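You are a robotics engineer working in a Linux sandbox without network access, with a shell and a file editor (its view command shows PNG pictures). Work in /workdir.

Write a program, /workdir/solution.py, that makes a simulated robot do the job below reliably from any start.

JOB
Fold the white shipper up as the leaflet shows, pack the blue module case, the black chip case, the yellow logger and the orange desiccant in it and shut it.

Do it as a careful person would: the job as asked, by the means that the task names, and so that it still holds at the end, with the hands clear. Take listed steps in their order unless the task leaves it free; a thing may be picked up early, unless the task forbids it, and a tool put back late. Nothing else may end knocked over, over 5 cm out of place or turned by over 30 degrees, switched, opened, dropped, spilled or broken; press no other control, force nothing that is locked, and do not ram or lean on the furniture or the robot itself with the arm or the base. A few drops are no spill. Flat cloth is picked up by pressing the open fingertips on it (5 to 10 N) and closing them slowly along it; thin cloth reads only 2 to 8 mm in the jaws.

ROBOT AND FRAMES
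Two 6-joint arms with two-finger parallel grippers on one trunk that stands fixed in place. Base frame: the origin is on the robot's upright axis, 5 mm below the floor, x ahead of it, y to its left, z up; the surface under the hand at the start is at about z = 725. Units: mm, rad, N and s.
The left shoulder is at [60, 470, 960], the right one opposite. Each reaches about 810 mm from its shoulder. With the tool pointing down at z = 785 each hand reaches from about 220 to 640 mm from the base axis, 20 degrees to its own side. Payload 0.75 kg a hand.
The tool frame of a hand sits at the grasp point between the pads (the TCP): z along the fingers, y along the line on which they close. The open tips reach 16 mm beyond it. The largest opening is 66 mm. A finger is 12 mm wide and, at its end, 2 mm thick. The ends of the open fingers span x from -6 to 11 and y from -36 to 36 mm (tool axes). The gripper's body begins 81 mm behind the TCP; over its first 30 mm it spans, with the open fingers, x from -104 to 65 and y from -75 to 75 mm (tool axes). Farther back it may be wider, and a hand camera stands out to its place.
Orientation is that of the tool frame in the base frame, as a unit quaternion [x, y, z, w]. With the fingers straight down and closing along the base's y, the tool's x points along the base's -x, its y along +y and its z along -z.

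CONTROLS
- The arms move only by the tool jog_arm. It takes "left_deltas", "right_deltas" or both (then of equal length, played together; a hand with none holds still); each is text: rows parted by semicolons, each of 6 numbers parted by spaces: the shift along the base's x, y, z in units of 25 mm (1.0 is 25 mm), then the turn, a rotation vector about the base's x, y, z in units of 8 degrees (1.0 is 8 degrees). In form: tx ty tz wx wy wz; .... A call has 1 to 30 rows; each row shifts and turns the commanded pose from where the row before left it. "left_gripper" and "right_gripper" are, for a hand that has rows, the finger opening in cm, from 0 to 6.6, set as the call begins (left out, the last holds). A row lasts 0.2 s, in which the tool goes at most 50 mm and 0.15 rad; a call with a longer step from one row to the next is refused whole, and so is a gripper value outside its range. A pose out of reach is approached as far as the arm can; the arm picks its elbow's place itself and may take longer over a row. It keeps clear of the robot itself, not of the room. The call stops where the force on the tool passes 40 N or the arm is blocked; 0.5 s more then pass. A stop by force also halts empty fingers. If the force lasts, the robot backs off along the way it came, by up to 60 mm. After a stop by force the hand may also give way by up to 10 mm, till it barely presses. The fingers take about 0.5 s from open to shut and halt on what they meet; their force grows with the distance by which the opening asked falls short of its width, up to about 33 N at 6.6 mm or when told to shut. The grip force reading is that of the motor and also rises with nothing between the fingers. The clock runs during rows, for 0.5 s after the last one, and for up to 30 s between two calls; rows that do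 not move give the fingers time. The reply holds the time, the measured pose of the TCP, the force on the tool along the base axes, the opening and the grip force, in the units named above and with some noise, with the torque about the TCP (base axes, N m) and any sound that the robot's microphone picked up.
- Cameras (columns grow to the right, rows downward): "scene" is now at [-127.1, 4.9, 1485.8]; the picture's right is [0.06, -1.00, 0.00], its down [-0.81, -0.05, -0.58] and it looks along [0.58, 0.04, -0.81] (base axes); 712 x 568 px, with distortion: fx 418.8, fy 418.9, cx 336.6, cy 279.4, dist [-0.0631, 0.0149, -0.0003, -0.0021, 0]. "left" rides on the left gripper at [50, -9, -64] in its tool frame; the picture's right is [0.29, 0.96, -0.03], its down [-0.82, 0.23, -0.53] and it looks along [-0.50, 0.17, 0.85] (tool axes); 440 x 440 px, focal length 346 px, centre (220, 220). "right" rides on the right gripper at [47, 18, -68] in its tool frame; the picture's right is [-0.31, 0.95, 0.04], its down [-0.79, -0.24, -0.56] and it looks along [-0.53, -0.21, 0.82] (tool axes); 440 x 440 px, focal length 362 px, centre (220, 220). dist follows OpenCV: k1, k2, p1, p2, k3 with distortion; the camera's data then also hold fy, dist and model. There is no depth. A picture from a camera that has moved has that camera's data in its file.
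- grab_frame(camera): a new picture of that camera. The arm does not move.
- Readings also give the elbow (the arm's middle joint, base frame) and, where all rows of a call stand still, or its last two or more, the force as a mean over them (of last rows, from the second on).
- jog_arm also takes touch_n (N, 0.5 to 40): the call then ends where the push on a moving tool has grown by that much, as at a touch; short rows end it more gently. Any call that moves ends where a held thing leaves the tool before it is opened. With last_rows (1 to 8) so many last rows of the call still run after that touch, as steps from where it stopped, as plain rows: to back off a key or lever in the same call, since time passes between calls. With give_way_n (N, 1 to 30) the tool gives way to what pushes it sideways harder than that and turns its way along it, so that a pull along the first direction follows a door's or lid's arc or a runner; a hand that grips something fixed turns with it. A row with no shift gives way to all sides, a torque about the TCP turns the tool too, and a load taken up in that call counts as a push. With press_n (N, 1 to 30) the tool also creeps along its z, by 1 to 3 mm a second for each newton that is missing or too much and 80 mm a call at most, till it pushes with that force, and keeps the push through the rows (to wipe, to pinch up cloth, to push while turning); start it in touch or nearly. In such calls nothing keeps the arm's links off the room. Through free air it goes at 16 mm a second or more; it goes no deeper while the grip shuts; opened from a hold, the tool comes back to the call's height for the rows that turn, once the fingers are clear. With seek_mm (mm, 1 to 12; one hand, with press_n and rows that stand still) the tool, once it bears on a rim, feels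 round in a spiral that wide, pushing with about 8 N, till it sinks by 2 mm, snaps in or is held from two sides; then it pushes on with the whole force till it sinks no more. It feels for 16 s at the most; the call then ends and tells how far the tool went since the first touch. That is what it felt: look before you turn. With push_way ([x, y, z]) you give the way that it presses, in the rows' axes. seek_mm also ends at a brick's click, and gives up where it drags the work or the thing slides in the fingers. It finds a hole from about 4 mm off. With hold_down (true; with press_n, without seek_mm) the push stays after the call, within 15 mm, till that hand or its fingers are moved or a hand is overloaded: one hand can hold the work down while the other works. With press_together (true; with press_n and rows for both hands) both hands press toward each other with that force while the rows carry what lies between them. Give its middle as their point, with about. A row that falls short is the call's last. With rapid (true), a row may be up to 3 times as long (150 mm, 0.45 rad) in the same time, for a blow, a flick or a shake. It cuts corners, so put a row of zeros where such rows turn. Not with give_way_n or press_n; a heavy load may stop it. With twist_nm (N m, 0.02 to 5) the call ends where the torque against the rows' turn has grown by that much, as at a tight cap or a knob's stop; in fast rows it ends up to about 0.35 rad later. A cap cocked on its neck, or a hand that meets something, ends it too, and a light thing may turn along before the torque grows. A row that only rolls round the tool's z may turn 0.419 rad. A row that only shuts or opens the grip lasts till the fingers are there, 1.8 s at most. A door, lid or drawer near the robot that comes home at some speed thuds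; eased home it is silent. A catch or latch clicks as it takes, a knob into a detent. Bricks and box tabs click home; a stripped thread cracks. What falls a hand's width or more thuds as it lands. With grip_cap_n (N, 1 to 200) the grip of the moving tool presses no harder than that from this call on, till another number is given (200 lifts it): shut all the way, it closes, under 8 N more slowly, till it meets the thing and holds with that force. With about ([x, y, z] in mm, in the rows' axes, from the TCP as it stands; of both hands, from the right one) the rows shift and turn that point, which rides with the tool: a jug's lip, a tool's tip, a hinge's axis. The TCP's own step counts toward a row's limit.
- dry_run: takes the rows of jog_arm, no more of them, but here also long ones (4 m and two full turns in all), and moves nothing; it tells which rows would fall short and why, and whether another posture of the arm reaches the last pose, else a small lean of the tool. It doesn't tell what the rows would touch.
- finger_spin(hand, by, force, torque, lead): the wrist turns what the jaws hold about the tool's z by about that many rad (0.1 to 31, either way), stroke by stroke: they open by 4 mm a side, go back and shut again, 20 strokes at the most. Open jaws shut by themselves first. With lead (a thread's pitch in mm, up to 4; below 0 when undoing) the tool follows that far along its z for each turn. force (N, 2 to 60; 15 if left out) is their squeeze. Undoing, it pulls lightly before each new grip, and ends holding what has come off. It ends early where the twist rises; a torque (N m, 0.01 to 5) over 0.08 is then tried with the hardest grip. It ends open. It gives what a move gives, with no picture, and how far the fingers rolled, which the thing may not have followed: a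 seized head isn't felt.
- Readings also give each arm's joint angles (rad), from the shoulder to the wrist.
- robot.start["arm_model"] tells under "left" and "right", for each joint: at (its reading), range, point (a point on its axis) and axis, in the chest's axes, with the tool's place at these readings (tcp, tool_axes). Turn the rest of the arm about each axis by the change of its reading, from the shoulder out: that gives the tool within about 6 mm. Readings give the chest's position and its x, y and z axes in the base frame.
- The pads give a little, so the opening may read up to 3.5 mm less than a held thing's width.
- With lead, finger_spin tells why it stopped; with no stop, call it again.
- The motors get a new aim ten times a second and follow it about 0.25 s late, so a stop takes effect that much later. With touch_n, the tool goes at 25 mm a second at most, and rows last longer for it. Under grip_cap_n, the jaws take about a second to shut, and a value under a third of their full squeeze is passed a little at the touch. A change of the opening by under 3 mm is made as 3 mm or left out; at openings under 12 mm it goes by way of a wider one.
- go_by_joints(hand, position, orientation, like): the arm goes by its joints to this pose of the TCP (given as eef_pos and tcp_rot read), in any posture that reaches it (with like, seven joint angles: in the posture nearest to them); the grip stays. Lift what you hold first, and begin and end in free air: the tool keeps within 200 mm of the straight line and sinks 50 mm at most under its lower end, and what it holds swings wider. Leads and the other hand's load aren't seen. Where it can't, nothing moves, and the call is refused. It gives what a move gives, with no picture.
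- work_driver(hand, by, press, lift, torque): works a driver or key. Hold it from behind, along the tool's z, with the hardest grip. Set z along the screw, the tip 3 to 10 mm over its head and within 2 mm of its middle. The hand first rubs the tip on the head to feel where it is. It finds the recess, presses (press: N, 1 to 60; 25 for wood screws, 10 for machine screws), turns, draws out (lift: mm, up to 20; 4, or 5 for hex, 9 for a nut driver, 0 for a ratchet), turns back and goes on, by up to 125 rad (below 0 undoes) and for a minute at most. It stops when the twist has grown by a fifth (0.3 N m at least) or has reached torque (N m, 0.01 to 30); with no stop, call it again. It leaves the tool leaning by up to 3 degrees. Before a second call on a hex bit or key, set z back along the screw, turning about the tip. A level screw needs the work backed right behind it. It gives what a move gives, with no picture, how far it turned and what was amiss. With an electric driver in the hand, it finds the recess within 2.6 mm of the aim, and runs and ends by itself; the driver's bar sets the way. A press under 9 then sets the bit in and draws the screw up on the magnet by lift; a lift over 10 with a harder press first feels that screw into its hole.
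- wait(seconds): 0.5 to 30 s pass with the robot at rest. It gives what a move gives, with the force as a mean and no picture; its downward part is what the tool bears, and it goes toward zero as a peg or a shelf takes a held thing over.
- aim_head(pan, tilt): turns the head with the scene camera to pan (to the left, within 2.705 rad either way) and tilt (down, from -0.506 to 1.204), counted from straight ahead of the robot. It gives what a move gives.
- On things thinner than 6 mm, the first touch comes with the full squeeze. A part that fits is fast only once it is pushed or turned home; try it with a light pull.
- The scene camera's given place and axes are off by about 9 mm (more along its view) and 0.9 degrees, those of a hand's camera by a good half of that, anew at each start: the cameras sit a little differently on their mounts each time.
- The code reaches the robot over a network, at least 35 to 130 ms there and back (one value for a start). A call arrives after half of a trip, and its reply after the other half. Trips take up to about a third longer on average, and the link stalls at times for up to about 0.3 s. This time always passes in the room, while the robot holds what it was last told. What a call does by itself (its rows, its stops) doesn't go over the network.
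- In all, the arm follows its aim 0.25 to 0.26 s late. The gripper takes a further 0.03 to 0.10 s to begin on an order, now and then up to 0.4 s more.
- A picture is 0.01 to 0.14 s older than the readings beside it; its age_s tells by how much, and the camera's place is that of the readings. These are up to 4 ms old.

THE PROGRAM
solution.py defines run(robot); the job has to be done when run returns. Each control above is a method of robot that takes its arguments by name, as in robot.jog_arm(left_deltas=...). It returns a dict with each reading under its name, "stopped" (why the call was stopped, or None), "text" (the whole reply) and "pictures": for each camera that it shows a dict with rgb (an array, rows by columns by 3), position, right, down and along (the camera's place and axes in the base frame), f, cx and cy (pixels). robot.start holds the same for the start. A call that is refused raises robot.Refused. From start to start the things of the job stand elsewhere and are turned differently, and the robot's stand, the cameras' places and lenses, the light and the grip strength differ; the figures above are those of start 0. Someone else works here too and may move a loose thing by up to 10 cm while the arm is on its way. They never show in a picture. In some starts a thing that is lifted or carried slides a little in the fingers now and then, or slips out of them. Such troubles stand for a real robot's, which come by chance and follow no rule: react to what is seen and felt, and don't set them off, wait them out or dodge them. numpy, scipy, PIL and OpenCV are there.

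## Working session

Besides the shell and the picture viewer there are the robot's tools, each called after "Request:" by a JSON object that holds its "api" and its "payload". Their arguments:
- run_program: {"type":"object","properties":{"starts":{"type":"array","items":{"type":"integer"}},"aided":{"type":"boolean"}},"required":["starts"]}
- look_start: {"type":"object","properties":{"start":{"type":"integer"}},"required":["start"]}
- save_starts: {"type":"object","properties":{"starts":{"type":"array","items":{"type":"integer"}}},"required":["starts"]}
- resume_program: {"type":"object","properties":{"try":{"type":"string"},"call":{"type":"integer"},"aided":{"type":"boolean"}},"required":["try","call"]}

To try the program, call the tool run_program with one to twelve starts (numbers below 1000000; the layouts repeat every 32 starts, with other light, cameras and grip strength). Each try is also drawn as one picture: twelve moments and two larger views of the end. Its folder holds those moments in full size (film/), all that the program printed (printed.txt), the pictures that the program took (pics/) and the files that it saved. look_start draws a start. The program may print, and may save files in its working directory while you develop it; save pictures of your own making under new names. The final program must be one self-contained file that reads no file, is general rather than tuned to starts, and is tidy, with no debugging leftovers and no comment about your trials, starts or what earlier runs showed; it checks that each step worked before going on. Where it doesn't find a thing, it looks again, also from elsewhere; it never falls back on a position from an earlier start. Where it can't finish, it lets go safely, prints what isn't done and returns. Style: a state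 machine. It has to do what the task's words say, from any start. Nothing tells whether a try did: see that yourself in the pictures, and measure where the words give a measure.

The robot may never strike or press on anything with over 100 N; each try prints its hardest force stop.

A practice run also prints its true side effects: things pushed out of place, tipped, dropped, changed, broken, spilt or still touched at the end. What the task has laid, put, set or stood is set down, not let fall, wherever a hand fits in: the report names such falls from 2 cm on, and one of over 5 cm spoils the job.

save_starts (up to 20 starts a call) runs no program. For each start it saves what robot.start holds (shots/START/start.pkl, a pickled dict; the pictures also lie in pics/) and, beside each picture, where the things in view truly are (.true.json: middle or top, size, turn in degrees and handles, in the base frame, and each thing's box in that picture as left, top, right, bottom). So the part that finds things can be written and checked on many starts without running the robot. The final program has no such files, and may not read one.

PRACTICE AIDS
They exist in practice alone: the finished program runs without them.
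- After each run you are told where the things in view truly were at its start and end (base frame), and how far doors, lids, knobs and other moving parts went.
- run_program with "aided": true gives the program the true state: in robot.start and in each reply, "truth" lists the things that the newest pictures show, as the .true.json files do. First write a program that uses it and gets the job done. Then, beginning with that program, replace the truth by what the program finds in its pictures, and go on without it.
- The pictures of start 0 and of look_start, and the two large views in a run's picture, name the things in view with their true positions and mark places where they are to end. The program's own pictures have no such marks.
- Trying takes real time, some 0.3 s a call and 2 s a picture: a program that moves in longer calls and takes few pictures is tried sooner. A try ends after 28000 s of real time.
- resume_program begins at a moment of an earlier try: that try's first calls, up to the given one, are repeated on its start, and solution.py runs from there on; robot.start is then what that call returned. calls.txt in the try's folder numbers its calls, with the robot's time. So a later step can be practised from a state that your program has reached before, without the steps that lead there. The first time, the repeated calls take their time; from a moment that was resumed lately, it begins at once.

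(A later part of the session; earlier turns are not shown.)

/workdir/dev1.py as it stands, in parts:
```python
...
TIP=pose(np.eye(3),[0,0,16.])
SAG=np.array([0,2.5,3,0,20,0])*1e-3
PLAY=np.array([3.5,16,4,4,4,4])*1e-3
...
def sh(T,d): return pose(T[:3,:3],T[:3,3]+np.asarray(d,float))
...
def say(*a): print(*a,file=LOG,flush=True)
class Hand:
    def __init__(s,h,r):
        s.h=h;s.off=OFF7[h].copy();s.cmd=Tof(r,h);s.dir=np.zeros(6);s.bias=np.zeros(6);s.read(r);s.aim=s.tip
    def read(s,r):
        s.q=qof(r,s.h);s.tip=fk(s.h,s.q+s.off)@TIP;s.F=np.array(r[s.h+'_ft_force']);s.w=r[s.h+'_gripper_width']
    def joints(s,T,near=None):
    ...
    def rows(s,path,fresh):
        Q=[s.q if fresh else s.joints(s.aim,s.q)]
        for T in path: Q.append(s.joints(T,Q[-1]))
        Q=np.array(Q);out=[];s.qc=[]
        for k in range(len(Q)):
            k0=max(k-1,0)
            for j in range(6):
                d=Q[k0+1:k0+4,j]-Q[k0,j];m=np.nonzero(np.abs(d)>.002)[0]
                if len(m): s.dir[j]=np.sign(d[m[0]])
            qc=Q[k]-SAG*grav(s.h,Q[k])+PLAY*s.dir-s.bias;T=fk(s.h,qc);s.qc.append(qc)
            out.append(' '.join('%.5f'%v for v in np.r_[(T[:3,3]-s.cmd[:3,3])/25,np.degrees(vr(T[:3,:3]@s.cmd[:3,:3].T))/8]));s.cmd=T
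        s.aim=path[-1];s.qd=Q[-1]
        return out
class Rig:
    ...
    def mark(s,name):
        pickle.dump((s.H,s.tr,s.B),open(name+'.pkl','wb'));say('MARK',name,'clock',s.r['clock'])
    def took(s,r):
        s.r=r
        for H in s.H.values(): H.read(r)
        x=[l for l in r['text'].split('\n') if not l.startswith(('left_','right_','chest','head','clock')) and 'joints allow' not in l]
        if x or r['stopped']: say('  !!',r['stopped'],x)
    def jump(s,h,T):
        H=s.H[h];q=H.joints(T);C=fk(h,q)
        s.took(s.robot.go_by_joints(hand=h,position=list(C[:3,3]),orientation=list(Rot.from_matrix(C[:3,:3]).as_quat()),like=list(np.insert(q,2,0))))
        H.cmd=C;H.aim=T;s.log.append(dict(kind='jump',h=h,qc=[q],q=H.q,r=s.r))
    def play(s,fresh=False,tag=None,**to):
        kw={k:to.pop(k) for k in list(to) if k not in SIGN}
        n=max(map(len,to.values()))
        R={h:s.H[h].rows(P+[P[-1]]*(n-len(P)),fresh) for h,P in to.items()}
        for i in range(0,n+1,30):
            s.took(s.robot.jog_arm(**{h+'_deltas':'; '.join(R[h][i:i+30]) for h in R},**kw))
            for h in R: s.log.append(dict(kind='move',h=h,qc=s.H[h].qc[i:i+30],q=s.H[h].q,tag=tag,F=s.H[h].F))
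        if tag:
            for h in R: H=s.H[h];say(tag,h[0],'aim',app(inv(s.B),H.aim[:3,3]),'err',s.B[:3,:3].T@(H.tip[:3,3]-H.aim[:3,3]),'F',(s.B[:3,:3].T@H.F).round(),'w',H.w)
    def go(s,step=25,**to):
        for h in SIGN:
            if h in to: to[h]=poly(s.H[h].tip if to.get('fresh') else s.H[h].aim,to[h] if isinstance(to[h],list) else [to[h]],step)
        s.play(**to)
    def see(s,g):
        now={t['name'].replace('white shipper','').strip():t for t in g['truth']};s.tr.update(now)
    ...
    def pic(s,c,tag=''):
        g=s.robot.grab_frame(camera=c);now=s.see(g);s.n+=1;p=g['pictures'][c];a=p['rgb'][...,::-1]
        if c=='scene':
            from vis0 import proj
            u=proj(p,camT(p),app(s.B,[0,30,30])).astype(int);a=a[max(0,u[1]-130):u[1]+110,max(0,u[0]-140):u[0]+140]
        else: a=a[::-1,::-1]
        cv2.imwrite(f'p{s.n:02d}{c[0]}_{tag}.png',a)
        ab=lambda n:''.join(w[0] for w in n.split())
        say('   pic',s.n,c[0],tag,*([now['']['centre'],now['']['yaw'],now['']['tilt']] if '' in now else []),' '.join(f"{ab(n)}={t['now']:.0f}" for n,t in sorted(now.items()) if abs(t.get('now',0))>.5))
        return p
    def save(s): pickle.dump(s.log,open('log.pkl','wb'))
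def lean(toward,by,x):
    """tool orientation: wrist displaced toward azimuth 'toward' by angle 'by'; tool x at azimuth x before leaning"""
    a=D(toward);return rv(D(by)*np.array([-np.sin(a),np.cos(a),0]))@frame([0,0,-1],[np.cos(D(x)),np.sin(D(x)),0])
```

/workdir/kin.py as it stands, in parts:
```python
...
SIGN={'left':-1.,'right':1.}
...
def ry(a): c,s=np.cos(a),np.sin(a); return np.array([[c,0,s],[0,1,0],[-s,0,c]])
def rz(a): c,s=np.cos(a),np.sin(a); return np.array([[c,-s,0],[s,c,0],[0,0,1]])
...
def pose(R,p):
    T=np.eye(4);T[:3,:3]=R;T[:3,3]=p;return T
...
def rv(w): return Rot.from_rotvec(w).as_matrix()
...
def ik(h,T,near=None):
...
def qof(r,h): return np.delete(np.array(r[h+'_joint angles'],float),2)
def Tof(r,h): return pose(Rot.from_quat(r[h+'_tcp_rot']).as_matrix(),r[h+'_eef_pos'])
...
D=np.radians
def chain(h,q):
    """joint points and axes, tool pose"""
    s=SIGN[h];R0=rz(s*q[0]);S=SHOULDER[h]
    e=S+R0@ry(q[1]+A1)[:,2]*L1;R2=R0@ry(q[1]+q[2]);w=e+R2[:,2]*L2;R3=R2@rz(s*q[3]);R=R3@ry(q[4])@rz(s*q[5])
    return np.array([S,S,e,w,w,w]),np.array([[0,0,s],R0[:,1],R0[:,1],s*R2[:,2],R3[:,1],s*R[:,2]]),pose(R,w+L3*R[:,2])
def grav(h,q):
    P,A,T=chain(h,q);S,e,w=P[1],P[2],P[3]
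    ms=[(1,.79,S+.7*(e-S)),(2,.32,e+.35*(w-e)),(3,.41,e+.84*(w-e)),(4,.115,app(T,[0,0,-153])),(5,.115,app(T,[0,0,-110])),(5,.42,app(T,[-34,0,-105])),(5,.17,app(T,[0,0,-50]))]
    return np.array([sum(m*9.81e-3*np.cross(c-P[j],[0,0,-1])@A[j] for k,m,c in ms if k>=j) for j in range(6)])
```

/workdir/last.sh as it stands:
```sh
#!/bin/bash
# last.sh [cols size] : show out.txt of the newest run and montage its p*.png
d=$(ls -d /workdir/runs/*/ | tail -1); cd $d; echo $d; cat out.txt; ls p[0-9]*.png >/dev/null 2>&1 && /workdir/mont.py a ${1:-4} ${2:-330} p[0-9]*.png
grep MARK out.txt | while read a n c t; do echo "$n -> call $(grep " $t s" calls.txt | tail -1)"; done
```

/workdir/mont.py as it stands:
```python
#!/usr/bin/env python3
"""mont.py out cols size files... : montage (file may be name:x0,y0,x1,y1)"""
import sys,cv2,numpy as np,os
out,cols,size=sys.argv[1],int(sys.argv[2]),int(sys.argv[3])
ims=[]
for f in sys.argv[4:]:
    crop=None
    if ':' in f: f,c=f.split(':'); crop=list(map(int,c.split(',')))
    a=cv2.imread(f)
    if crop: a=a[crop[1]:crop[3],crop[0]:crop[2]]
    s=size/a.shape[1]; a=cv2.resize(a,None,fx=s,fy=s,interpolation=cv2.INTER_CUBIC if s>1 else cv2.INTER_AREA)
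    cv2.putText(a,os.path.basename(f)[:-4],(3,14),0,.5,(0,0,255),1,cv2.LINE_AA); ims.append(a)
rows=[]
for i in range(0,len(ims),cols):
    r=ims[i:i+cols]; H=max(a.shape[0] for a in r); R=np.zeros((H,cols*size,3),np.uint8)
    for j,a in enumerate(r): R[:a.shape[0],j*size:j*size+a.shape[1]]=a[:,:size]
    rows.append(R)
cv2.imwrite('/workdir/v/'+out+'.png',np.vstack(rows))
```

```bash
cd /workdir; ./last.sh
```

```text
/workdir/runs/007_start7/
above l aim [ 0. 50. 30.] err [-0.5  1.1 -1.3] F [-6.  7.  3.] w 0.0
hold l aim [ 0. 50. 10.] err [ 1.7  1.1 -0.1] F [-6.  6.  4.] w 0.0
hold l aim [ 0. 50.  6.] err [ 1.2  1.4 -0.4] F [-4.  6.  5.] w 0.0
hold l aim [ 0. 50.  3.] err [ 1.9 -0.1  2.3] F [-5.  7.  7.] w 0.0
hold l aim [ 0. 50.  0.] err [ 2.5 -1.7  6. ] F [-4.  9. 10.] w 0.0
hold l aim [ 0. 50. -4.] err [ 3.2 -3.1  9.5] F [-6. 10. 13.] w 0.0
hold l aim [ 0. 50. -8.] err [ 4.3 -5.2 13.8] F [-6.  9. 15.] w 0.0
hold l aim [  0.  50. -12.] err [ 6.1 -7.8 18.1] F [-6. 11. 18.] w 0.0
[-1.  -0.2 -0.1]
above r aim [-127.3  -40.    34.6] err [-0.6 -0.3 -1.6] F [-4. -3.  2.] w 65.9
down r aim [-127.3  -40.    12.6] err [-0.5  0.7 -1.3] F [-3. -3.  2.] w 65.9
down r aim [-127.3  -40.     8.6] err [ 0.6  1.8 -0.4] F [-3. -2.  2.] w 65.9
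down r aim [-127.3  -40.     5.6] err [ 0.2  1.5 -0.4] F [-2. -2.  4.] w 65.9
down r aim [-127.3  -40.     2.6] err [0.5 1.6 2. ] F [-7. -7. 12.] w 65.9
down r aim [-127.3  -40.     0.6] err [0.5 1.6 4. ] F [-8. -8. 16.] w 65.9
   pic 1 r  [450.0, -64.0, 717.0] 11.0 0 
   pic 2 s  [450.0, -64.0, 717.0] 11.0 0 
MARK s clock 23.4
down r aim [-127.3  -40.     3.6] err [1.6 2.2 2.4] F [ 2.  3. -5.] w 65.9
in r aim [-120.3  -40.     3.6] err [-6.   1.8  0.7] F [-10.  -6.  10.] w 65.9
in r aim [-116.3  -40.     3.6] err [-9.8  2.7  0.6] F [-13.  -8.  15.] w 65.9
in r aim [-112.3  -40.     3.6] err [-13.5   3.3   0.7] F [-18. -11.  19.] w 65.9
   pic 3 r  [450.0, -65.0, 717.0] 11.0 0 
up r aim [-110.2  -40.    11.9] err [1.2 0.3 0.9] F [ 0. -0. -5.] w 65.9
   pic 4 r  [450.0, -65.0, 717.0] 11.0 0 
up r aim [-108.3  -40.    19. ] err [0.2 1.2 0.9] F [ 0.  0. -5.] w 65.9
   pic 5 r  [450.0, -65.0, 717.0] 11.0 0 
up r aim [-103.2  -40.    28.7] err [1.6 1.4 1.7] F [-0. -1. -5.] w 65.9
   pic 6 r  [450.0, -65.0, 717.0] 11.0 0 
up r aim [-95.8 -40.   36.8] err [0.3 1.  0.9] F [-0. -1. -5.] w 65.9
   pic 7 r  [450.0, -65.0, 717.0] 11.0 0 
   pic 8 s  [450.0, -65.0, 717.0] 11.0 0 
s -> call 16 23.4 s jog_arm
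```

View /workdir/v/a.png

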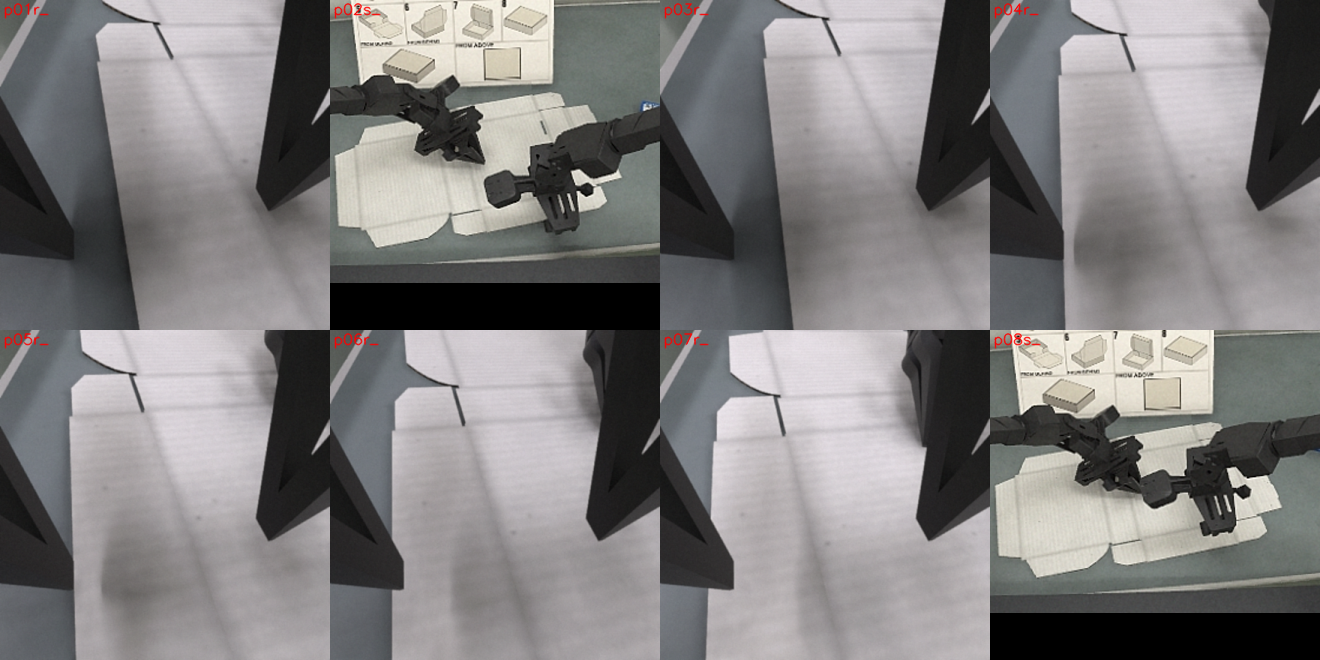

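```bash
cd /workdir; python3 - <<'E'
import re
s=open('dev1.py').read()
s=s.replace("OFF7=","KP=np.array([43.,265,227,10.4,37.1,10.4])\nOFF7=",1)
s=s.replace("s.read(r);s.aim=s.tip","s.read(r);s.aim=s.tip;s.push=np.zeros(3);s.next=None")
s=s.replace("s.w=r[s.h+'_gripper_width']","s.w=r[s.h+'_gripper_width'];s.M=np.array(r[s.h+'_moment'])")
s=s.replace("            qc=Q[k]-SAG*grav(s.h,Q[k])+PLAY*s.dir-s.bias;","            P,A,T=chain(s.h,Q[k]);F=s.push if s.next is None else s.push+(s.next-s.push)*k/(len(Q)-1)\n            qc=Q[k]-SAG*grav(s.h,Q[k])+PLAY*s.dir-s.bias+np.cross(A,(T@TIP)[:3,3]-P)@F*1e-3/KP;")
s=s.replace("        s.aim=path[-1];s.qd=Q[-1]","        s.aim=path[-1];s.qd=Q[-1];s.push=F;s.next=None")
s=s.replace("F=s.H[h].F))","F=s.H[h].F,M=s.H[h].M,dir=s.H[h].dir.copy(),qd=s.H[h].qd))")
s=s.replace("        kw={k:to.pop(k) for k in list(to) if k not in SIGN}\n        n=max","        for h in SIGN:\n            if h+'_push' in to: s.H[h].next=s.B[:3,:3]@np.array(to.pop(h+'_push'),float)\n        kw={k:to.pop(k) for k in list(to) if k not in SIGN}\n        n=max")
open('dev1.py','w').write(s)
E
cat > solution.py <<'E'
import sys; sys.path.insert(0,'/workdir')
from dev1 import *
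def run(robot):
    g=Rig(robot);g.B=B=pose(rz(D(10.7)),[443,-56,715.5])
    for h in SIGN: g.jump(h,pose(lean(0,0,180),[350,-SIGN[h]*200,950]))
    T={'left':pose(lean(160,30,200),[560,330,715.5]),'right':pose(lean(0,0,180),[400,-330,715.5])}
    g.go(**{h:sh(T[h],[0,0,20]) for h in T},left_gripper=0,right_gripper=0,tag='a')
    for z in (8,6,4,3,2,1,0,-2): g.go(**{h:sh(T[h],[0,0,z]) for h in T},step=4,tag='a')
    for d in ([0,0,-8],[0,0,-14],[5,0,-14],[0,6,-14],[-5,0,-14],[0,-6,-14],[0,0,-14]):
        g.go(**{h:sh(T[h],d) for h in T},step=4,tag='p')
    for w in np.r_[np.eye(3),-np.eye(3)]:
        g.go(**{h:sh(T[h],d)@pose(rv(w*.05),[0,0,0]) for h in T},step=4)
    g.save()
E
```

```text
(no output)
```

Request:
{"api": "run_program", "payload": {"starts": [7], "aided": true}}

```text
start 7: the program ran to its end; ended at 29 s after 24 calls; force stops 1, the hardest at 46 N; side effects: none; picture: runs/008_start7/film.png
truly, at the start (base frame, mm): white shipper middle [443.0, -56.0, 717.0], turned 11.0 degrees; blue module case middle [545.0, -388.0, 723.0], turned -109.0 degrees; white shipper inside top [443.0, -55.0, 718.0], turned 11.0 degrees; black chip case middle [335.0, 446.0, 724.0], turned 71.0 degrees; yellow logger middle [459.0, -474.0, 724.0], turned 98.0 degrees; orange desiccant middle [458.0, 402.0, 724.0], turned -28.0 degrees; white shipper left front ear middle [340.0, -190.0, 717.0], turned to -0.0 degrees (shut 90.0, open 0.0); white shipper front wall middle [463.0, -166.0, 717.0], turned to -0.0 degrees (shut 90.0, open 0.0); white shipper wall top middle [469.0, -193.0, 717.0], turned to -0.0 degrees (shut 90.0, open 0.0); white shipper inner wall middle [474.0, -220.0, 717.0], turned to -0.0 degrees (shut 90.0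, open 0.0); white shipper left side middle [319.0, -80.0, 717.0], turned to 0.0 degrees (shut 90.0, open 0.0); white shipper lid middle [403.0, 157.0, 717.0], turned to 0.0 degrees (shut 90.0, open 0.0); white shipper lid flap middle [384.0, 257.0, 717.0], turned to 0.0 degrees (shut 90.0, open 0.0); white shipper left lid wing middle [288.0, 139.0, 717.0], turned to 0.0 degrees (shut 90.0, open 0.0); white shipper back wall middle [422.0, 53.0, 717.0], turned to -0.0 degrees (shut 90.0, open 0.0); white shipper right lid wing middle [516.0, 182.0, 717.0], turned to 0.0 degrees (shut 90.0, open 0.0)
truly, at the end (base frame, mm): white shipper middle [443.0, -56.0, 717.0], turned 11.0 degrees; blue module case middle [545.0, -388.0, 723.0], turned -109.0 degrees; white shipper inside top [443.0, -55.0, 718.0], turned 11.0 degrees; black chip case middle [335.0, 446.0, 724.0], turned 71.0 degrees; yellow logger middle [459.0, -474.0, 724.0], turned 98.0 degrees; orange desiccant middle [458.0, 402.0, 724.0], turned -28.0 degrees; white shipper inner wall middle [474.0, -220.0, 717.0], turned to -0.0 degrees (shut 90.0, open 0.0); white shipper left front ear middle [340.0, -190.0, 717.0], turned to -0.0 degrees (shut 90.0, open 0.0); white shipper wall top middle [469.0, -193.0, 717.0], turned to -0.0 degrees (shut 90.0, open 0.0); white shipper right lid wing middle [516.0, 182.0, 717.0], turned to 0.0 degrees (shut 90.0, open 0.0); white shipper front wall middle [463.0, -166.0, 717.0], turned to -0.0 degrees (shut 90.0, open 0.0); white shipper lid flap middle [384.0, 257.0, 717.0], turned to 0.0 degrees (shut 90.0, open 0.0); white shipper lid middle [403.0, 157.0, 717.0], turned to 0.0 degrees (shut 90.0, open 0.0); white shipper right back ear middle [546.0, 76.0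, 717.0], turned to 0.0 degrees (shut 90.0, open 0.0); white shipper left side middle [319.0, -80.0, 717.0], turned to 0.0 degrees (shut 90.0, open 0.0); white shipper right front ear middle [587.0, -144.0, 717.0], turned to -0.0 degrees (shut 90.0, open 0.0)
truly, parts that move: white shipper left front ear turns from 90 (shut) to 0 (open) degrees: -0 at the start, -0 to -0 on the way, -0 at the end; white shipper front wall turns from 90 (shut) to 0 (open) degrees: -0 at the start, -0 to -0 on the way, -0 at the end; white shipper wall top turns from 90 (shut) to 0 (open) degrees: -0 at the start, -0 to -0 on the way, -0 at the end; white shipper inner wall turns from 90 (shut) to 0 (open) degrees: -0 at the start, -0 to -0 on the way, -0 at the end; white shipper left side turns from 90 (shut) to 0 (open) degrees: 0 at the start, 0 to 0 on the way, 0 at the end; white shipper lid turns from 90 (shut) to 0 (open) degrees: 0 at the start, 0 to 0 on the way, 0 at the end; white shipper lid flap turns from 90 (shut) to 0 (open) degrees: 0 at the start, 0 to 0 on the way, 0 at the end; white shipper left lid wing turns from 90 (shut) to 0 (open) degrees: 0 at the start, 0 to 0 on the way, 0 at the end
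```

```bash
cd /workdir; ./last.sh | head -19; python3 -c "
from kin import *; import pickle,glob
np.set_printoptions(precision=3,suppress=True,linewidth=170)
L=pickle.load(open(sorted(glob.glob('runs/*/log.pkl'))[-1],'rb'))
for h in SIGN:
  E=[];Tq=[];G=[]
  for l in L:
    if l['h']!=h or l['kind']!='move': continue
    P,A,T=chain(h,l['q']);Tq.append(-(np.cross(A,T[:3,3]-P)@l['F']*1e-3+A@l['M']));E.append(l['qc'][-1]-l['q']);G.append(grav(h,l['q']))
  E=np.array(E);Tq=np.array(Tq)
  for j in range(6):
    c=np.polyfit(E[:,j],Tq[:,j],1);print(h,j,c,'g',np.mean(G,0)[j].round(2),'range',np.ptp(E[:,j]).round(3),'res',np.std(np.polyval(c,E[:,j])-Tq[:,j]).round(3))
"
```

```text
/workdir/runs/008_start7/
a l aim [186.6 357.6  20. ] err [-0.1  1.5 -0.9] F [-5.  2.  3.] w 0.0
a r aim [ -93.1 -261.3   20. ] err [ 2.2  0.  -0.1] F [0. 1. 3.] w 0.0
a l aim [186.6 357.6   8. ] err [ 0.   1.2 -1.3] F [-5.  2.  4.] w 0.0
a r aim [ -93.1 -261.3    8. ] err [-0.1 -1.3 -1. ] F [-4.  0.  3.] w 0.0
a l aim [186.6 357.6   6. ] err [-0.   1.7 -1. ] F [-6.  3.  5.] w 0.0
a r aim [ -93.1 -261.3    6. ] err [-0.3 -1.4 -1.6] F [-3. -1.  3.] w 0.0
a l aim [186.6 357.6   4. ] err [0.4 1.4 1.3] F [-10.   4.  11.] w 0.0
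a r aim [ -93.1 -261.3    4. ] err [-0.4 -1.4 -1. ] F [-4.  0.  3.] w 0.0
a l aim [186.6 357.6   3. ] err [-0.1  1.3  1.4] F [-13.   6.  14.] w 0.0
a r aim [ -93.1 -261.3    3. ] err [-0.2 -1.3 -0.8] F [-4. -1.  4.] w 0.0
a l aim [186.6 357.6   2. ] err [0.4 2.  2.4] F [-15.   7.  18.] w 0.0
a r aim [ -93.1 -261.3    2. ] err [-0.1 -1.3 -0.9] F [-3.  0.  3.] w 0.0
a l aim [186.6 357.6   1. ] err [0.4 1.6 3.5] F [-17.   9.  20.] w 0.0
a r aim [ -93.1 -261.3    1. ] err [-0.4 -1.4 -1.3] F [-5. -0.  3.] w 0.0
a l aim [186.6 357.6   0. ] err [0.4 1.5 4.6] F [-17.   9.  20.] w 0.0
a r aim [ -93.1 -261.3    0. ] err [-0.4 -1.4 -0.3] F [-5.  0.  6.] w 0.0
a l aim [186.6 357.6  -2. ] err [0.8 1.3 6.9] F [-23.  10.  24.] w 0.0
a r aim [ -93.1 -261.3   -2. ] err [ 0.  -1.3  1.7] F [-6.  0. 10.] w 0.0
left 0 [-2.653 -0.155] g 0.0 range 0.036 res 0.343
left 1 [33.603  1.12 ] g 7.58 range 0.058 res 2.68
left 2 [81.908  0.549] g 2.65 range 0.045 res 1.318
left 3 [-0.051  0.042] g 0.03 range 1.226 res 0.062
left 4 [-22.083  -0.965] g 0.47 range 0.074 res 0.656
left 5 [0.033 0.033] g 0.04 range 1.235 res 0.06
right 0 [66.373 -0.214] g 0.0 range 0.028 res 0.294
right 1 [78.886  0.322] g 6.4 range 0.047 res 0.652
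right 2 [100.389   0.564] g 2.13 range 0.026 res 1.156
right 3 [ 6.972 -0.044] g 0.03 range 0.021 res 0.181
right 4 [ 0.389 -0.836] g 0.11 range 0.042 res 0.945
right 5 [-1.052  0.021] g -0.0 range 0.027 res 0.054
```

```bash
cd /workdir; ./last.sh | tail -n +20 | cut -c1-300; python3 -c "
from kin import *; import pickle,glob
np.set_printoptions(precision=2,suppress=True,linewidth=170)
L=pickle.load(open(sorted(glob.glob('runs/*/log.pkl'))[-1],'rb'))
for h in SIGN:
  for l in [l for l in L if l['h']==h and l['kind']=='move'][1:13:2]:
    P,A,T=chain(h,l['q']);print(-(np.cross(A,T[:3,3]-P)@l['F']*1e-3+A@l['M']),(l['qc'][-1]-l['q'])*1e3)
  print(grav(h,l['q']))
"
```

```text
  !! stopped in row 3 (left hand): the force on the tool passed its limit at 46 N (the readings are from after the stop); the commanded pose is now the measured one ['stops so far: 1, the hardest at 46 N', 'stopped in row 3 (left hand): the force on the tool passed its limit at 46 N (the readings ar
p l aim [186.6 357.6  -8. ] err [ 3.8  0.7 14.8] F [0. 0. 0.] w 0.0
p r aim [ -93.1 -261.3   -8. ] err [-1.1 -1.3  7.7] F [-0. -1.  6.] w 0.0
  !! None ['stops so far: 1, the hardest at 46 N']
p l aim [186.6 357.6 -14. ] err [ 4.7  1.3 19.2] F [-4.  3.  8.] w 0.1
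p r aim [ -93.1 -261.3  -14. ] err [-0.9 -1.2 13.7] F [-7. -1. 17.] w 0.0
  !! None ['stops so far: 1, the hardest at 46 N']
p l aim [191.5 356.6 -14. ] err [ 0.4  1.8 19.1] F [-11.   6.  14.] w 0.1
p r aim [ -88.2 -262.2  -14. ] err [-5.2 -0.7 13.4] F [-15.  -1.  19.] w 0.0
  !! None ['stops so far: 1, the hardest at 46 N']
p l aim [187.7 363.5 -14. ] err [ 2.9 -3.2 19.9] F [ 6. -3. -5.] w 0.0
p r aim [ -92.  -255.4  -14. ] err [ 1.3 -0.9 13.8] F [ 5. -1. -2.] w 0.0
  !! None ['stops so far: 1, the hardest at 46 N']
p l aim [181.7 358.5 -14. ] err [ 4.6 -0.  20.3] F [ 5. -2. -5.] w 0.0
p r aim [ -98.  -260.3  -14. ] err [ 3.1  1.3 14.1] F [ 7.  1. -4.] w 0.0
  !! None ['stops so far: 1, the hardest at 46 N']
p l aim [185.5 351.7 -14. ] err [ 0.5  5.  19.2] F [-17.   9.  20.] w 0.4
p r aim [ -94.2 -267.1  -14. ] err [-0.3  7.3 13.3] F [-6.  4. 10.] w 0.0
  !! None ['stops so far: 1, the hardest at 46 N']
p l aim [186.6 357.6 -14. ] err [ 0.9  0.1 20.6] F [ 1. -1. -2.] w 0.0
p r aim [ -93.1 -261.3  -14. ] err [-2.1  0.9 13.4] F [-8. -1. 16.] w 0.0
  !! None ["left hand out of reach, approached as far as the arm can: row 2 (row 2: the arm can't take that pose from this posture; short by 4.0 mm and 0.035 rad)", 'stops so far: 1, the hardest at 46 N']
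  !! None ['stops so far: 1, the hardest at 46 N']
  !! None ['stops so far: 1, the hardest at 46 N']
  !! None ['stops so far: 1, the hardest at 46 N']
  !! None ['stops so far: 1, the hardest at 46 N']
  !! None ['stops so far: 1, the hardest at 46 N']
[-0.21  0.9  -1.19  0.09 -0.66  0.08] [ -2.67  -5.02 -17.62 -22.78  -0.75  20.51]
[-0.44  2.72 -1.85  0.07 -1.03  0.06] [ -1.67   1.61 -19.8  -26.82  -3.2   25.34]
[-0.49  4.87 -2.44  0.06 -1.4   0.05] [  0.33   4.95 -20.95 -38.14  -6.83  37.57]
[-0.27  5.48 -2.91  0.16 -1.58  0.13] [  0.33  10.3  -22.15 -41.21 -10.39  41.53]
[ 0.24 -0.   -0.03  0.01  0.05  0.  ] [  4.33  31.86 -21.38 -30.45 -23.82  34.38]
[-0.18  4.43 -1.39 -0.09 -0.68 -0.1 ] [  1.33  49.75 -39.77  14.83 -13.81 -14.41]
[0.   7.62 2.66 0.02 0.47 0.04]
[-0.33  0.07 -1.29 -0.04 -0.88  0.05] [  1.15  -3.97  -7.47  -3.67 -10.2    4.67]
[-0.53  0.14 -1.46 -0.11 -1.01  0.05] [ 1.15 -3.69 -8.4  -3.67 -9.51  4.67]
[-0.33  0.22 -1.2  -0.04 -0.87  0.03] [ 1.15 -3.02 -8.93 -3.67 -7.62  4.67]
[-0.39  1.   -1.36 -0.05 -1.14  0.03] [ 1.15 -1.33 -9.51 -3.67 -9.71  4.67]
[ 0.15  1.9   0.55  0.12 -0.26  0.04] [  1.15  21.59 -12.28  -5.67 -32.77   6.67]
[-0.79  3.67 -3.58 -0.3  -2.97 -0.04] [ -3.96  41.73 -24.18  -1.67 -41.23  -1.45]
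[ 0.    6.44  2.13  0.03  0.1  -0.  ]
```

```bash
cd /workdir; python3 -c "
from kin import *; import pickle,glob
np.set_printoptions(precision=2,suppress=True,linewidth=170)
L=pickle.load(open('runs/006_start7/log.pkl','rb'))
for h in SIGN:
 for S in (L[:49],L[49:]):
  E=[];Tq=[]
  for l in S:
    q=qof(l['r'],h);P,A,T=chain(h,q);Tq.append(-(np.cross(A,T[:3,3]-P)@l['r'][h+'_ft_force']*1e-3+A@l['r'][h+'_moment']));E.append(ik(h,l['path'][h][-1],q)-q)
  E=np.array(E);Tq=np.array(Tq)
  print(h,'kp',np.array([np.polyfit(E[:,j],Tq[:,j],1)[0] for j in range(6)]).round(),'corr',np.array([np.corrcoef(E[:,j],Tq[:,j])[0,1] for j in range(6)]),'lo',np.percentile(Tq,3,0),'hi',np.percentile(Tq,97,0))
print(np.c_[E[8:18,1]*1e3,Tq[8:18,1]].T)
"
```

```text
left kp [ 52.  63. 154.  -1.  92.   0.] corr [ 0.25  0.75  0.43 -0.04  0.4   0.05] lo [-0.53 -2.19 -2.29 -0.18 -1.4  -0.07] hi [0.58 1.07 2.07 0.18 1.5  0.08]
left kp [ 99.  53. 168.  10.  55.   3.] corr [0.24 0.66 0.55 0.29 0.24 0.32] lo [-0.88 -2.66 -2.19 -0.19 -1.56 -0.08] hi [1.31 1.36 2.55 0.31 2.13 0.06]
right kp [  2.  62.  14.   7. 134.   2.] corr [0.01 0.76 0.04 0.25 0.71 0.18] lo [-0.38 -2.14 -2.43 -0.11 -1.45 -0.06] hi [0.59 0.57 2.03 0.15 1.43 0.08]
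right kp [122.  63. 108.  12.  50.   4.] corr [0.33 0.74 0.2  0.26 0.2  0.32] lo [-0.97 -2.32 -1.73 -0.18 -1.17 -0.06] hi [1.34 1.58 2.17 0.32 2.11 0.08]
[[ -7.   -38.    -2.    -2.    -7.   -17.   -27.   -37.   -37.   -38.  ]
 [  0.01  -1.06   2.2    1.01   0.3    0.52  -0.78  -2.34  -0.73  -2.87]]
```

```bash
cd /workdir; python3 - <<'E'
s=open('dev1.py').read()
s=s.replace("and 'joints allow' not in l]","and 'joints allow' not in l and not l.startswith('stop')]\n        if r['stopped']:\n            for H in s.H.values(): H.cmd=Tof(r,H.h)")
open('dev1.py','w').write(s)
E
cat > solution.py <<'E'
import sys; sys.path.insert(0,'/workdir')
from dev1 import *
def run(robot):
    g=Rig(robot);g.B=B=pose(rz(D(10.7)),[443,-56,715.5])
    for h in SIGN: g.jump(h,pose(lean(0,0,180),[350,-SIGN[h]*200,950]))
    Rh=lean(110,35,110)
    hold=lambda z:B@pose(Rh,[0,60,z])
    def fin(x,z,tilt=8):
        R=ry(D(-tilt))@lean(-90,0,-90)
        return B@pose(R,np.array([x,-40,z])-33*R[:,1])
    g.go(left=hold(30),left_gripper=0,right=fin(-153,30),right_gripper=6.6,tag='above')
    g.go(left=hold(6),step=5,tag='hold');g.go(left=[hold(6)]*3,left_push=[0,0,-20],tag='hold')
    g.go(right=fin(-153,8),step=5,tag='down');g.pic('right');g.mark('s')
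    g.go(right=fin(-153,1),step=2,tag='down')
    g.go(right=fin(-150,1),step=1,right_push=[4,0,0],tag='in');
    g.pic('right')
    for a in (5,10,20,35,50):
        g.go(right=fin(-101.5-48*np.cos(D(a)),48*np.sin(D(a))),step=2,tag='up',right_push=[4*np.cos(D(a)),0,0]);g.pic('right')
    g.pic('scene')
    g.save()
E
```

```text
(no output)
```

Request:
{"api": "run_program", "payload": {"starts": [7], "aided": true}}

```text
start 7: the program ran to its end; ended at 24 s after 21 calls; force stops 0; side effects: shipper is still touched; picture: runs/009_start7/film.png
truly, at the start (base frame, mm): white shipper middle [443.0, -56.0, 717.0], turned 11.0 degrees; blue module case middle [545.0, -388.0, 723.0], turned -109.0 degrees; white shipper inside top [443.0, -55.0, 718.0], turned 11.0 degrees; black chip case middle [335.0, 446.0, 724.0], turned 71.0 degrees; yellow logger middle [459.0, -474.0, 724.0], turned 98.0 degrees; orange desiccant middle [458.0, 402.0, 724.0], turned -28.0 degrees; white shipper left front ear middle [340.0, -190.0, 717.0], turned to -0.0 degrees (shut 90.0, open 0.0); white shipper front wall middle [463.0, -166.0, 717.0], turned to -0.0 degrees (shut 90.0, open 0.0); white shipper wall top middle [469.0, -193.0, 717.0], turned to -0.0 degrees (shut 90.0, open 0.0); white shipper inner wall middle [474.0, -220.0, 717.0], turned to -0.0 degrees (shut 90.0, open 0.0); white shipper left side middle [319.0, -80.0, 717.0], turned to 0.0 degrees (shut 90.0, open 0.0); white shipper lid middle [403.0, 157.0, 717.0], turned to 0.0 degrees (shut 90.0, open 0.0); white shipper lid flap middle [384.0, 257.0, 717.0], turned to 0.0 degrees (shut 90.0, open 0.0); white shipper left lid wing middle [288.0, 139.0, 717.0], turned to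 0.0 degrees (shut 90.0, open 0.0); white shipper back wall middle [422.0, 53.0, 717.0], turned to -0.0 degrees (shut 90.0, open 0.0); white shipper right lid wing middle [516.0, 182.0, 717.0], turned to 0.0 degrees (shut 90.0, open 0.0)
truly, at the end (base frame, mm): white shipper middle [444.0, -56.0, 717.0], turned 11.0 degrees; blue module case middle [545.0, -388.0, 723.0], turned -109.0 degrees; white shipper inside top [444.0, -54.0, 718.0], turned 11.0 degrees; black chip case middle [335.0, 446.0, 724.0], turned 71.0 degrees; yellow logger middle [459.0, -474.0, 724.0], turned 98.0 degrees; orange desiccant middle [458.0, 402.0, 724.0], turned -28.0 degrees; white shipper back wall middle [423.0, 53.0, 717.0], turned to 0.0 degrees (shut 90.0, open 0.0); white shipper left side middle [320.0, -80.0, 717.0], turned to 0.0 degrees (shut 90.0, open 0.0); white shipper left front ear middle [342.0, -190.0, 717.0], turned to 0.0 degrees (shut 90.0, open 0.0); white shipper left back ear middle [299.0, 29.0, 717.0], turned to 0.0 degrees (shut 90.0, open 0.0); white shipper front wall middle [465.0, -165.0, 717.0], turned to 0.0 degrees (shut 90.0, open 0.0); white shipper right back ear middle [547.0, 77.0, 717.0], turned to 0.0 degrees (shut 90.0, open 0.0); white shipper lid middle [403.0, 157.0, 717.0], turned to -0.0 degrees (shut 90.0, open 0.0); white shipper wall top middle [471.0, -193.0, 717.0], turned to 0.0 degrees (shut 90.0, open 0.0); white shipper right side middle [568.0, -32.0, 717.0], turned to 0.0 degrees (shut 90.0, open 0.0); white shipper inner wall middle [476.0, -220.0, 717.0], turned to 0.0 degrees (shut 90.0, open 0.0)
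truly, parts that move: white shipper left front ear turns from 90 (shut) to 0 (open) degrees: -0 at the start, -0 to -0 on the way, 0 at the end; white shipper front wall turns from 90 (shut) to 0 (open) degrees: -0 at the start, -0 to -0 on the way, 0 at the end; white shipper wall top turns from 90 (shut) to 0 (open) degrees: -0 at the start, -0 to -0 on the way, 0 at the end; white shipper inner wall turns from 90 (shut) to 0 (open) degrees: -0 at the start, -0 to -0 on the way, 0 at the end; white shipper left side turns from 90 (shut) to 0 (open) degrees: 0 at the start, 0 to 5 on the way, 0 at the end; white shipper lid turns from 90 (shut) to 0 (open) degrees: 0 at the start, 0 to 0 on the way, -0 at the end; white shipper lid flap turns from 90 (shut) to 0 (open) degrees: 0 at the start, 0 to 0 on the way, 0 at the end; white shipper left lid wing turns from 90 (shut) to 0 (open) degrees: 0 at the start, 0 to 0 on the way, 0 at the end
```

```bash
cd /workdir; ./last.sh 4 280
```

```text
/workdir/runs/009_start7/
above l aim [ 0. 60. 30.] err [ 0.2  0.2 -0.4] F [-4.  6.  4.] w 0.0
above r aim [-120.3  -40.    34.6] err [-0.  -0.2 -0.8] F [-4. -4.  2.] w 65.9
hold l aim [ 0. 60.  6.] err [ 2.3 -2.   3.9] F [-4.  7.  8.] w 0.0
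hold l aim [ 0. 60.  6.] err [ 1.2 -1.7  3.9] F [ 2. -3. 24.] w 0.0
down r aim [-120.3  -40.    12.6] err [ 0.1  0.7 -1. ] F [-3. -3.  3.] w 65.9
   pic 1 r  [443.0, -57.0, 717.0] 11.0 0 
MARK s clock 11.4
down r aim [-120.3  -40.     5.6] err [ 0.1  0.1 -0.8] F [-4. -5.  5.] w 65.9
in r aim [-117.3  -40.     5.6] err [ 3.1 -3.5 -0.1] F [-12.  -4.   5.] w 65.9
   pic 2 r  [443.0, -57.0, 717.0] 11.0 0 
up r aim [-116.6  -40.     8.8] err [ 2.8 -3.1 -2. ] F [-6. -1. -6.] w 65.9
   pic 3 r  [444.0, -56.0, 717.0] 11.0 0 ls=1
up r aim [-116.1  -40.    12.9] err [ 2.5 -3.2 -3.1] F [-6. -1. -7.] w 65.9
   pic 4 r  [444.0, -56.0, 717.0] 11.0 0 ls=5
up r aim [-113.9  -40.    21. ] err [16.5 -7.5  4.3] F [ 1.  0. -5.] w 65.9
   pic 5 r  [444.0, -56.0, 717.0] 11.0 0 
up r aim [-108.1  -40.    32.1] err [13.7 -6.6  4. ] F [ 1.  0. -5.] w 65.9
   pic 6 r  [444.0, -56.0, 717.0] 11.0 0 
up r aim [-99.7 -40.   41.4] err [10.4 -5.   3.5] F [-0.  0. -4.] w 65.9
   pic 7 r  [444.0, -56.0, 717.0] 11.0 0 
   pic 8 s  [444.0, -56.0, 717.0] 11.0 0 
s -> call 6 11.4 s jog_arm
```

View /workdir/v/a.png

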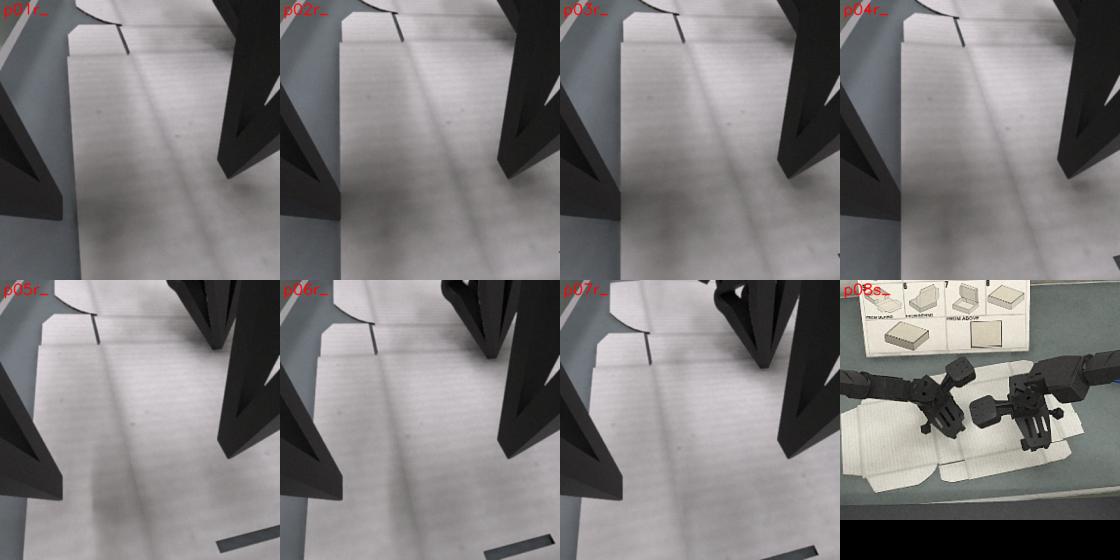

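```bash
cd /workdir; sed -i 's/KP=np.array(\[43.,265,227,10.4,37.1,10.4\])/KP=np.array([100.,265,227,30,70,10.4])/' dev1.py
cat > solution.py <<'E'
import sys; sys.path.insert(0,'/workdir')
from dev1 import *
def run(robot):
    g=Rig(robot,'009_start7/s');B=g.B
    def fin(x,z,tilt=8):
        R=ry(D(-tilt))@lean(-90,0,-90)
        return B@pose(R,np.array([x,-40,z])-33*R[:,1])
    arc=lambda a,r,t=8:fin(-101.5-r*np.cos(D(a)),r*np.sin(D(a)),t)
    g.go(right=fin(-153,0),step=2,tag='down')
    g.go(right=fin(-150,0),step=1,right_push=[6,0,0],tag='in');
    g.play(right=[arc(a,48) for a in (4,9,15,22,30,38,46)],tag='up',right_push=[4,0,-4]);g.pic('right')
    g.go(right=arc(46,60),right_push=[0,0,0],step=4,tag='off');g.pic('right')
    robot.wait(seconds=5);g.pic('right')
    g.save()
E
```

```text
(no output)
```

Request:
{"api": "resume_program", "payload": {"try": "009_start7", "call": 6, "aided": true}}

```text
start 7: the program ran to its end; ended at 24 s after 8 calls; force stops 0; side effects: shipper is still touched; picture: runs/010_start7/film.png
truly, at the start (base frame, mm): white shipper middle [443.0, -56.0, 717.0], turned 11.0 degrees; blue module case middle [545.0, -388.0, 723.0], turned -109.0 degrees; white shipper inside top [443.0, -55.0, 718.0], turned 11.0 degrees; black chip case middle [335.0, 446.0, 724.0], turned 71.0 degrees; yellow logger middle [459.0, -474.0, 724.0], turned 98.0 degrees; orange desiccant middle [458.0, 402.0, 724.0], turned -28.0 degrees; white shipper left front ear middle [340.0, -190.0, 717.0], turned to -0.0 degrees (shut 90.0, open 0.0); white shipper front wall middle [463.0, -166.0, 717.0], turned to -0.0 degrees (shut 90.0, open 0.0); white shipper wall top middle [469.0, -193.0, 717.0], turned to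 -0.0 degrees (shut 90.0, open 0.0); white shipper inner wall middle [474.0, -220.0, 717.0], turned to -0.0 degrees (shut 90.0, open 0.0); white shipper left side middle [319.0, -80.0, 717.0], turned to 0.0 degrees (shut 90.0, open 0.0); white shipper lid middle [403.0, 157.0, 717.0], turned to 0.0 degrees (shut 90.0, open 0.0); white shipper lid flap middle [384.0, 257.0, 717.0], turned to 0.0 degrees (shut 90.0, open 0.0); white shipper left lid wing middle [288.0, 139.0, 717.0], turned to 0.0 degrees (shut 90.0, open 0.0); white shipper back wall middle [422.0, 53.0, 717.0], turned to -0.0 degrees (shut 90.0, open 0.0); white shipper right lid wing middle [516.0, 182.0, 717.0], turned to 0.0 degrees (shut 90.0, open 0.0)
truly, at the end (base frame, mm): white shipper middle [443.0, -56.0, 717.0], turned 11.0 degrees; blue module case middle [545.0, -388.0, 723.0], turned -109.0 degrees; white shipper inside top [443.0, -55.0, 718.0], turned 11.0 degrees; black chip case middle [335.0, 446.0, 724.0], turned 71.0 degrees; yellow logger middle [459.0, -474.0, 724.0], turned 98.0 degrees; orange desiccant middle [458.0, 402.0, 724.0], turned -28.0 degrees; white shipper back wall middle [423.0, 53.0, 717.0], turned to 0.0 degrees (shut 90.0, open 0.0); white shipper left side middle [319.0, -80.0, 717.0], turned to 0.6 degrees (shut 90.0, open 0.0); white shipper left front ear middle [340.0, -190.0, 717.0], turned to 0.0 degrees (shut 90.0, open 0.0); white shipper left back ear middle [299.0, 29.0, 717.0], turned to 0.0 degrees (shut 90.0, open 0.0); white shipper right back ear middle [547.0, 76.0, 717.0], turned to 0.0 degrees (shut 90.0, open 0.0); white shipper lid middle [403.0, 157.0, 717.0], turned to -0.0 degrees (shut 90.0, open 0.0); white shipper right side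 middle [567.0, -33.0, 717.0], turned to 0.0 degrees (shut 90.0, open 0.0); white shipper front wall middle [464.0, -166.0, 717.0], turned to 0.0 degrees (shut 90.0, open 0.0); white shipper wall top middle [469.0, -193.0, 717.0], turned to 0.0 degrees (shut 90.0, open 0.0); white shipper inner wall middle [474.0, -220.0, 717.0], turned to 0.0 degrees (shut 90.0, open 0.0)
truly, parts that move: white shipper left front ear turns from 90 (shut) to 0 (open) degrees: -0 at the start, -0 to -0 on the way, 0 at the end; white shipper front wall turns from 90 (shut) to 0 (open) degrees: -0 at the start, -0 to -0 on the way, 0 at the end; white shipper wall top turns from 90 (shut) to 0 (open) degrees: -0 at the start, -0 to -0 on the way, 0 at the end; white shipper inner wall turns from 90 (shut) to 0 (open) degrees: -0 at the start, -0 to -0 on the way, 0 at the end; white shipper left side turns from 90 (shut) to 0 (open) degrees: 0 at the start, 0 to 0.6 on the way, 0.6 at the end; white shipper lid turns from 90 (shut) to 0 (open) degrees: 0 at the start, 0 to 0 on the way, -0 at the end; white shipper lid flap turns from 90 (shut) to 0 (open) degrees: 0 at the start, 0 to 0 on the way, 0 at the end; white shipper left lid wing turns from 90 (shut) to 0 (open) degrees: 0 at the start, 0 to 0 on the way, 0 at the end
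```

```bash
cd /workdir; ./last.sh 4 280
```

```text
/workdir/runs/010_start7/
down r aim [-120.3  -40.     4.6] err [0.3 0.4 0.2] F [-5. -5.  6.] w 65.9
in r aim [-117.3  -40.     4.6] err [ 3.2 -0.8  1.2] F [-8. -4.  4.] w 65.9
up r aim [-102.2  -40.    39.1] err [ 5.8 -3.3 -0.4] F [-0.  0. -4.] w 65.9
   pic 1 r  [443.0, -57.0, 717.0] 11.0 0 ls=1
off r aim [-110.5  -40.    47.8] err [1.8 2.3 2.9] F [ 5.  4. -4.] w 65.9
   pic 2 r  [443.0, -57.0, 717.0] 11.0 0 ls=1
   pic 3 r  [443.0, -56.0, 717.0] 11.0 0 ls=1
```

```bash
cd /workdir; sed -i "s/{t\['now'\]:.0f}/{t['now']:.1f}/" dev1.py
cat > solution.py <<'E'
import sys; sys.path.insert(0,'/workdir')
from dev1 import *
def run(robot):
    g=Rig(robot,'009_start7/s');B=g.B
    for tilt,push in ((8,12),(20,12),(35,12),(35,6),(20,18)):
        say('---',tilt,push)
        def fin(x,z):
            R=ry(D(-tilt))@lean(-90,0,-90)
            return B@pose(R,np.array([x,-30,z])-33*R[:,1])
        arc=lambda a,r:fin(-101.5-r*np.cos(D(a)),r*np.sin(D(a)))
        g.go(right=[fin(-153,20),fin(-153,8)],right_push=[0,0,0],step=10)
        g.go(right=fin(-153,-1),step=2,tag='down')
        g.go(right=fin(-150,-1),step=1,right_push=[push,0,0],tag='in');g.pic('right')
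        g.play(right=[arc(a,48) for a in (4,9,15)],tag='up');g.pic('right')
        if g.tr['left side']['now']>5: break
    g.mark('s')
    g.play(right=[arc(a,48) for a in (22,30,38,46)],tag='up',right_push=[push*.7,0,-push*.5]);g.pic('right')
    g.go(right=arc(46,60),right_push=[0,0,0],step=4,tag='off');g.pic('right')
    robot.wait(seconds=5);g.pic('right')
    g.save()
E
```

```text
(no output)
```

Request:
{"api": "resume_program", "payload": {"try": "009_start7", "call": 6, "aided": true}}

```text
start 7: the program ran to its end; ended at 27 s after 12 calls; force stops 0; side effects: shipper is still touched; picture: runs/011_start7/film.png
truly, at the start (base frame, mm): white shipper middle [443.0, -56.0, 717.0], turned 11.0 degrees; blue module case middle [545.0, -388.0, 723.0], turned -109.0 degrees; white shipper inside top [443.0, -55.0, 718.0], turned 11.0 degrees; black chip case middle [335.0, 446.0, 724.0], turned 71.0 degrees; yellow logger middle [459.0, -474.0, 724.0], turned 98.0 degrees; orange desiccant middle [458.0, 402.0, 724.0], turned -28.0 degrees; white shipper left front ear middle [340.0, -190.0, 717.0], turned to -0.0 degrees (shut 90.0, open 0.0); white shipper front wall middle [463.0, -166.0, 717.0], turned to -0.0 degrees (shut 90.0, open 0.0); white shipper wall top middle [469.0, -193.0, 717.0], turned to -0.0 degrees (shut 90.0, open 0.0); white shipper inner wall middle [474.0, -220.0, 717.0], turned to -0.0 degrees (shut 90.0, open 0.0); white shipper left side middle [319.0, -80.0, 717.0], turned to 0.0 degrees (shut 90.0, open 0.0); white shipper lid middle [403.0, 157.0, 717.0], turned to 0.0 degrees (shut 90.0, open 0.0); white shipper lid flap middle [384.0, 257.0, 717.0], turned to 0.0 degrees (shut 90.0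, open 0.0); white shipper left lid wing middle [288.0, 139.0, 717.0], turned to 0.0 degrees (shut 90.0, open 0.0); white shipper back wall middle [422.0, 53.0, 717.0], turned to -0.0 degrees (shut 90.0, open 0.0); white shipper right lid wing middle [516.0, 182.0, 717.0], turned to 0.0 degrees (shut 90.0, open 0.0)
truly, at the end (base frame, mm): white shipper middle [446.0, -54.0, 717.0], turned 12.0 degrees; blue module case middle [545.0, -388.0, 723.0], turned -109.0 degrees; white shipper inside top [446.0, -53.0, 718.0], turned 12.0 degrees; black chip case middle [335.0, 446.0, 724.0], turned 71.0 degrees; yellow logger middle [459.0, -474.0, 724.0], turned 98.0 degrees; orange desiccant middle [458.0, 402.0, 724.0], turned -28.0 degrees; white shipper back wall middle [423.0, 55.0, 717.0], turned to 0.0 degrees (shut 90.0, open 0.0); white shipper left side middle [322.0, -80.0, 717.0], turned to 0.0 degrees (shut 90.0, open 0.0); white shipper left front ear middle [345.0, -190.0, 717.0], turned to 0.0 degrees (shut 90.0, open 0.0); white shipper left back ear middle [300.0, 28.0, 717.0], turned to 0.0 degrees (shut 90.0, open 0.0); white shipper right back ear middle [547.0, 80.0, 717.0], turned to 0.0 degrees (shut 90.0, open 0.0); white shipper lid middle [402.0, 158.0, 717.0], turned to -0.0 degrees (shut 90.0, open 0.0); white shipper right side middle [570.0, -29.0, 717.0], turned to 0.0 degrees (shut 90.0, open 0.0); white shipper front wall middle [469.0, -163.0, 717.0], turned to 0.0 degrees (shut 90.0, open 0.0); white shipper wall top middle [474.0, -191.0, 717.0], turned to 0.0 degrees (shut 90.0, open 0.0); white shipper left lid wing middle [288.0, 138.0, 717.0], turned to 0.0 degrees (shut 90.0, open 0.0)
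truly, parts that move: white shipper left front ear turns from 90 (shut) to 0 (open) degrees: -0 at the start, -0 to -0 on the way, 0 at the end; white shipper front wall turns from 90 (shut) to 0 (open) degrees: -0 at the start, -0 to -0 on the way, 0 at the end; white shipper wall top turns from 90 (shut) to 0 (open) degrees: -0 at the start, -0 to -0 on the way, 0 at the end; white shipper inner wall turns from 90 (shut) to 0 (open) degrees: -0 at the start, -0 to -0 on the way, 0 at the end; white shipper left side turns from 90 (shut) to 0 (open) degrees: 0 at the start, 0 to 11.4 on the way, 0 at the end; white shipper lid turns from 90 (shut) to 0 (open) degrees: 0 at the start, 0 to 0 on the way, -0 at the end; white shipper lid flap turns from 90 (shut) to 0 (open) degrees: 0 at the start, 0 to 0 on the way, 0 at the end; white shipper left lid wing turns from 90 (shut) to 0 (open) degrees: 0 at the start, 0 to 0 on the way, 0 at the end
```

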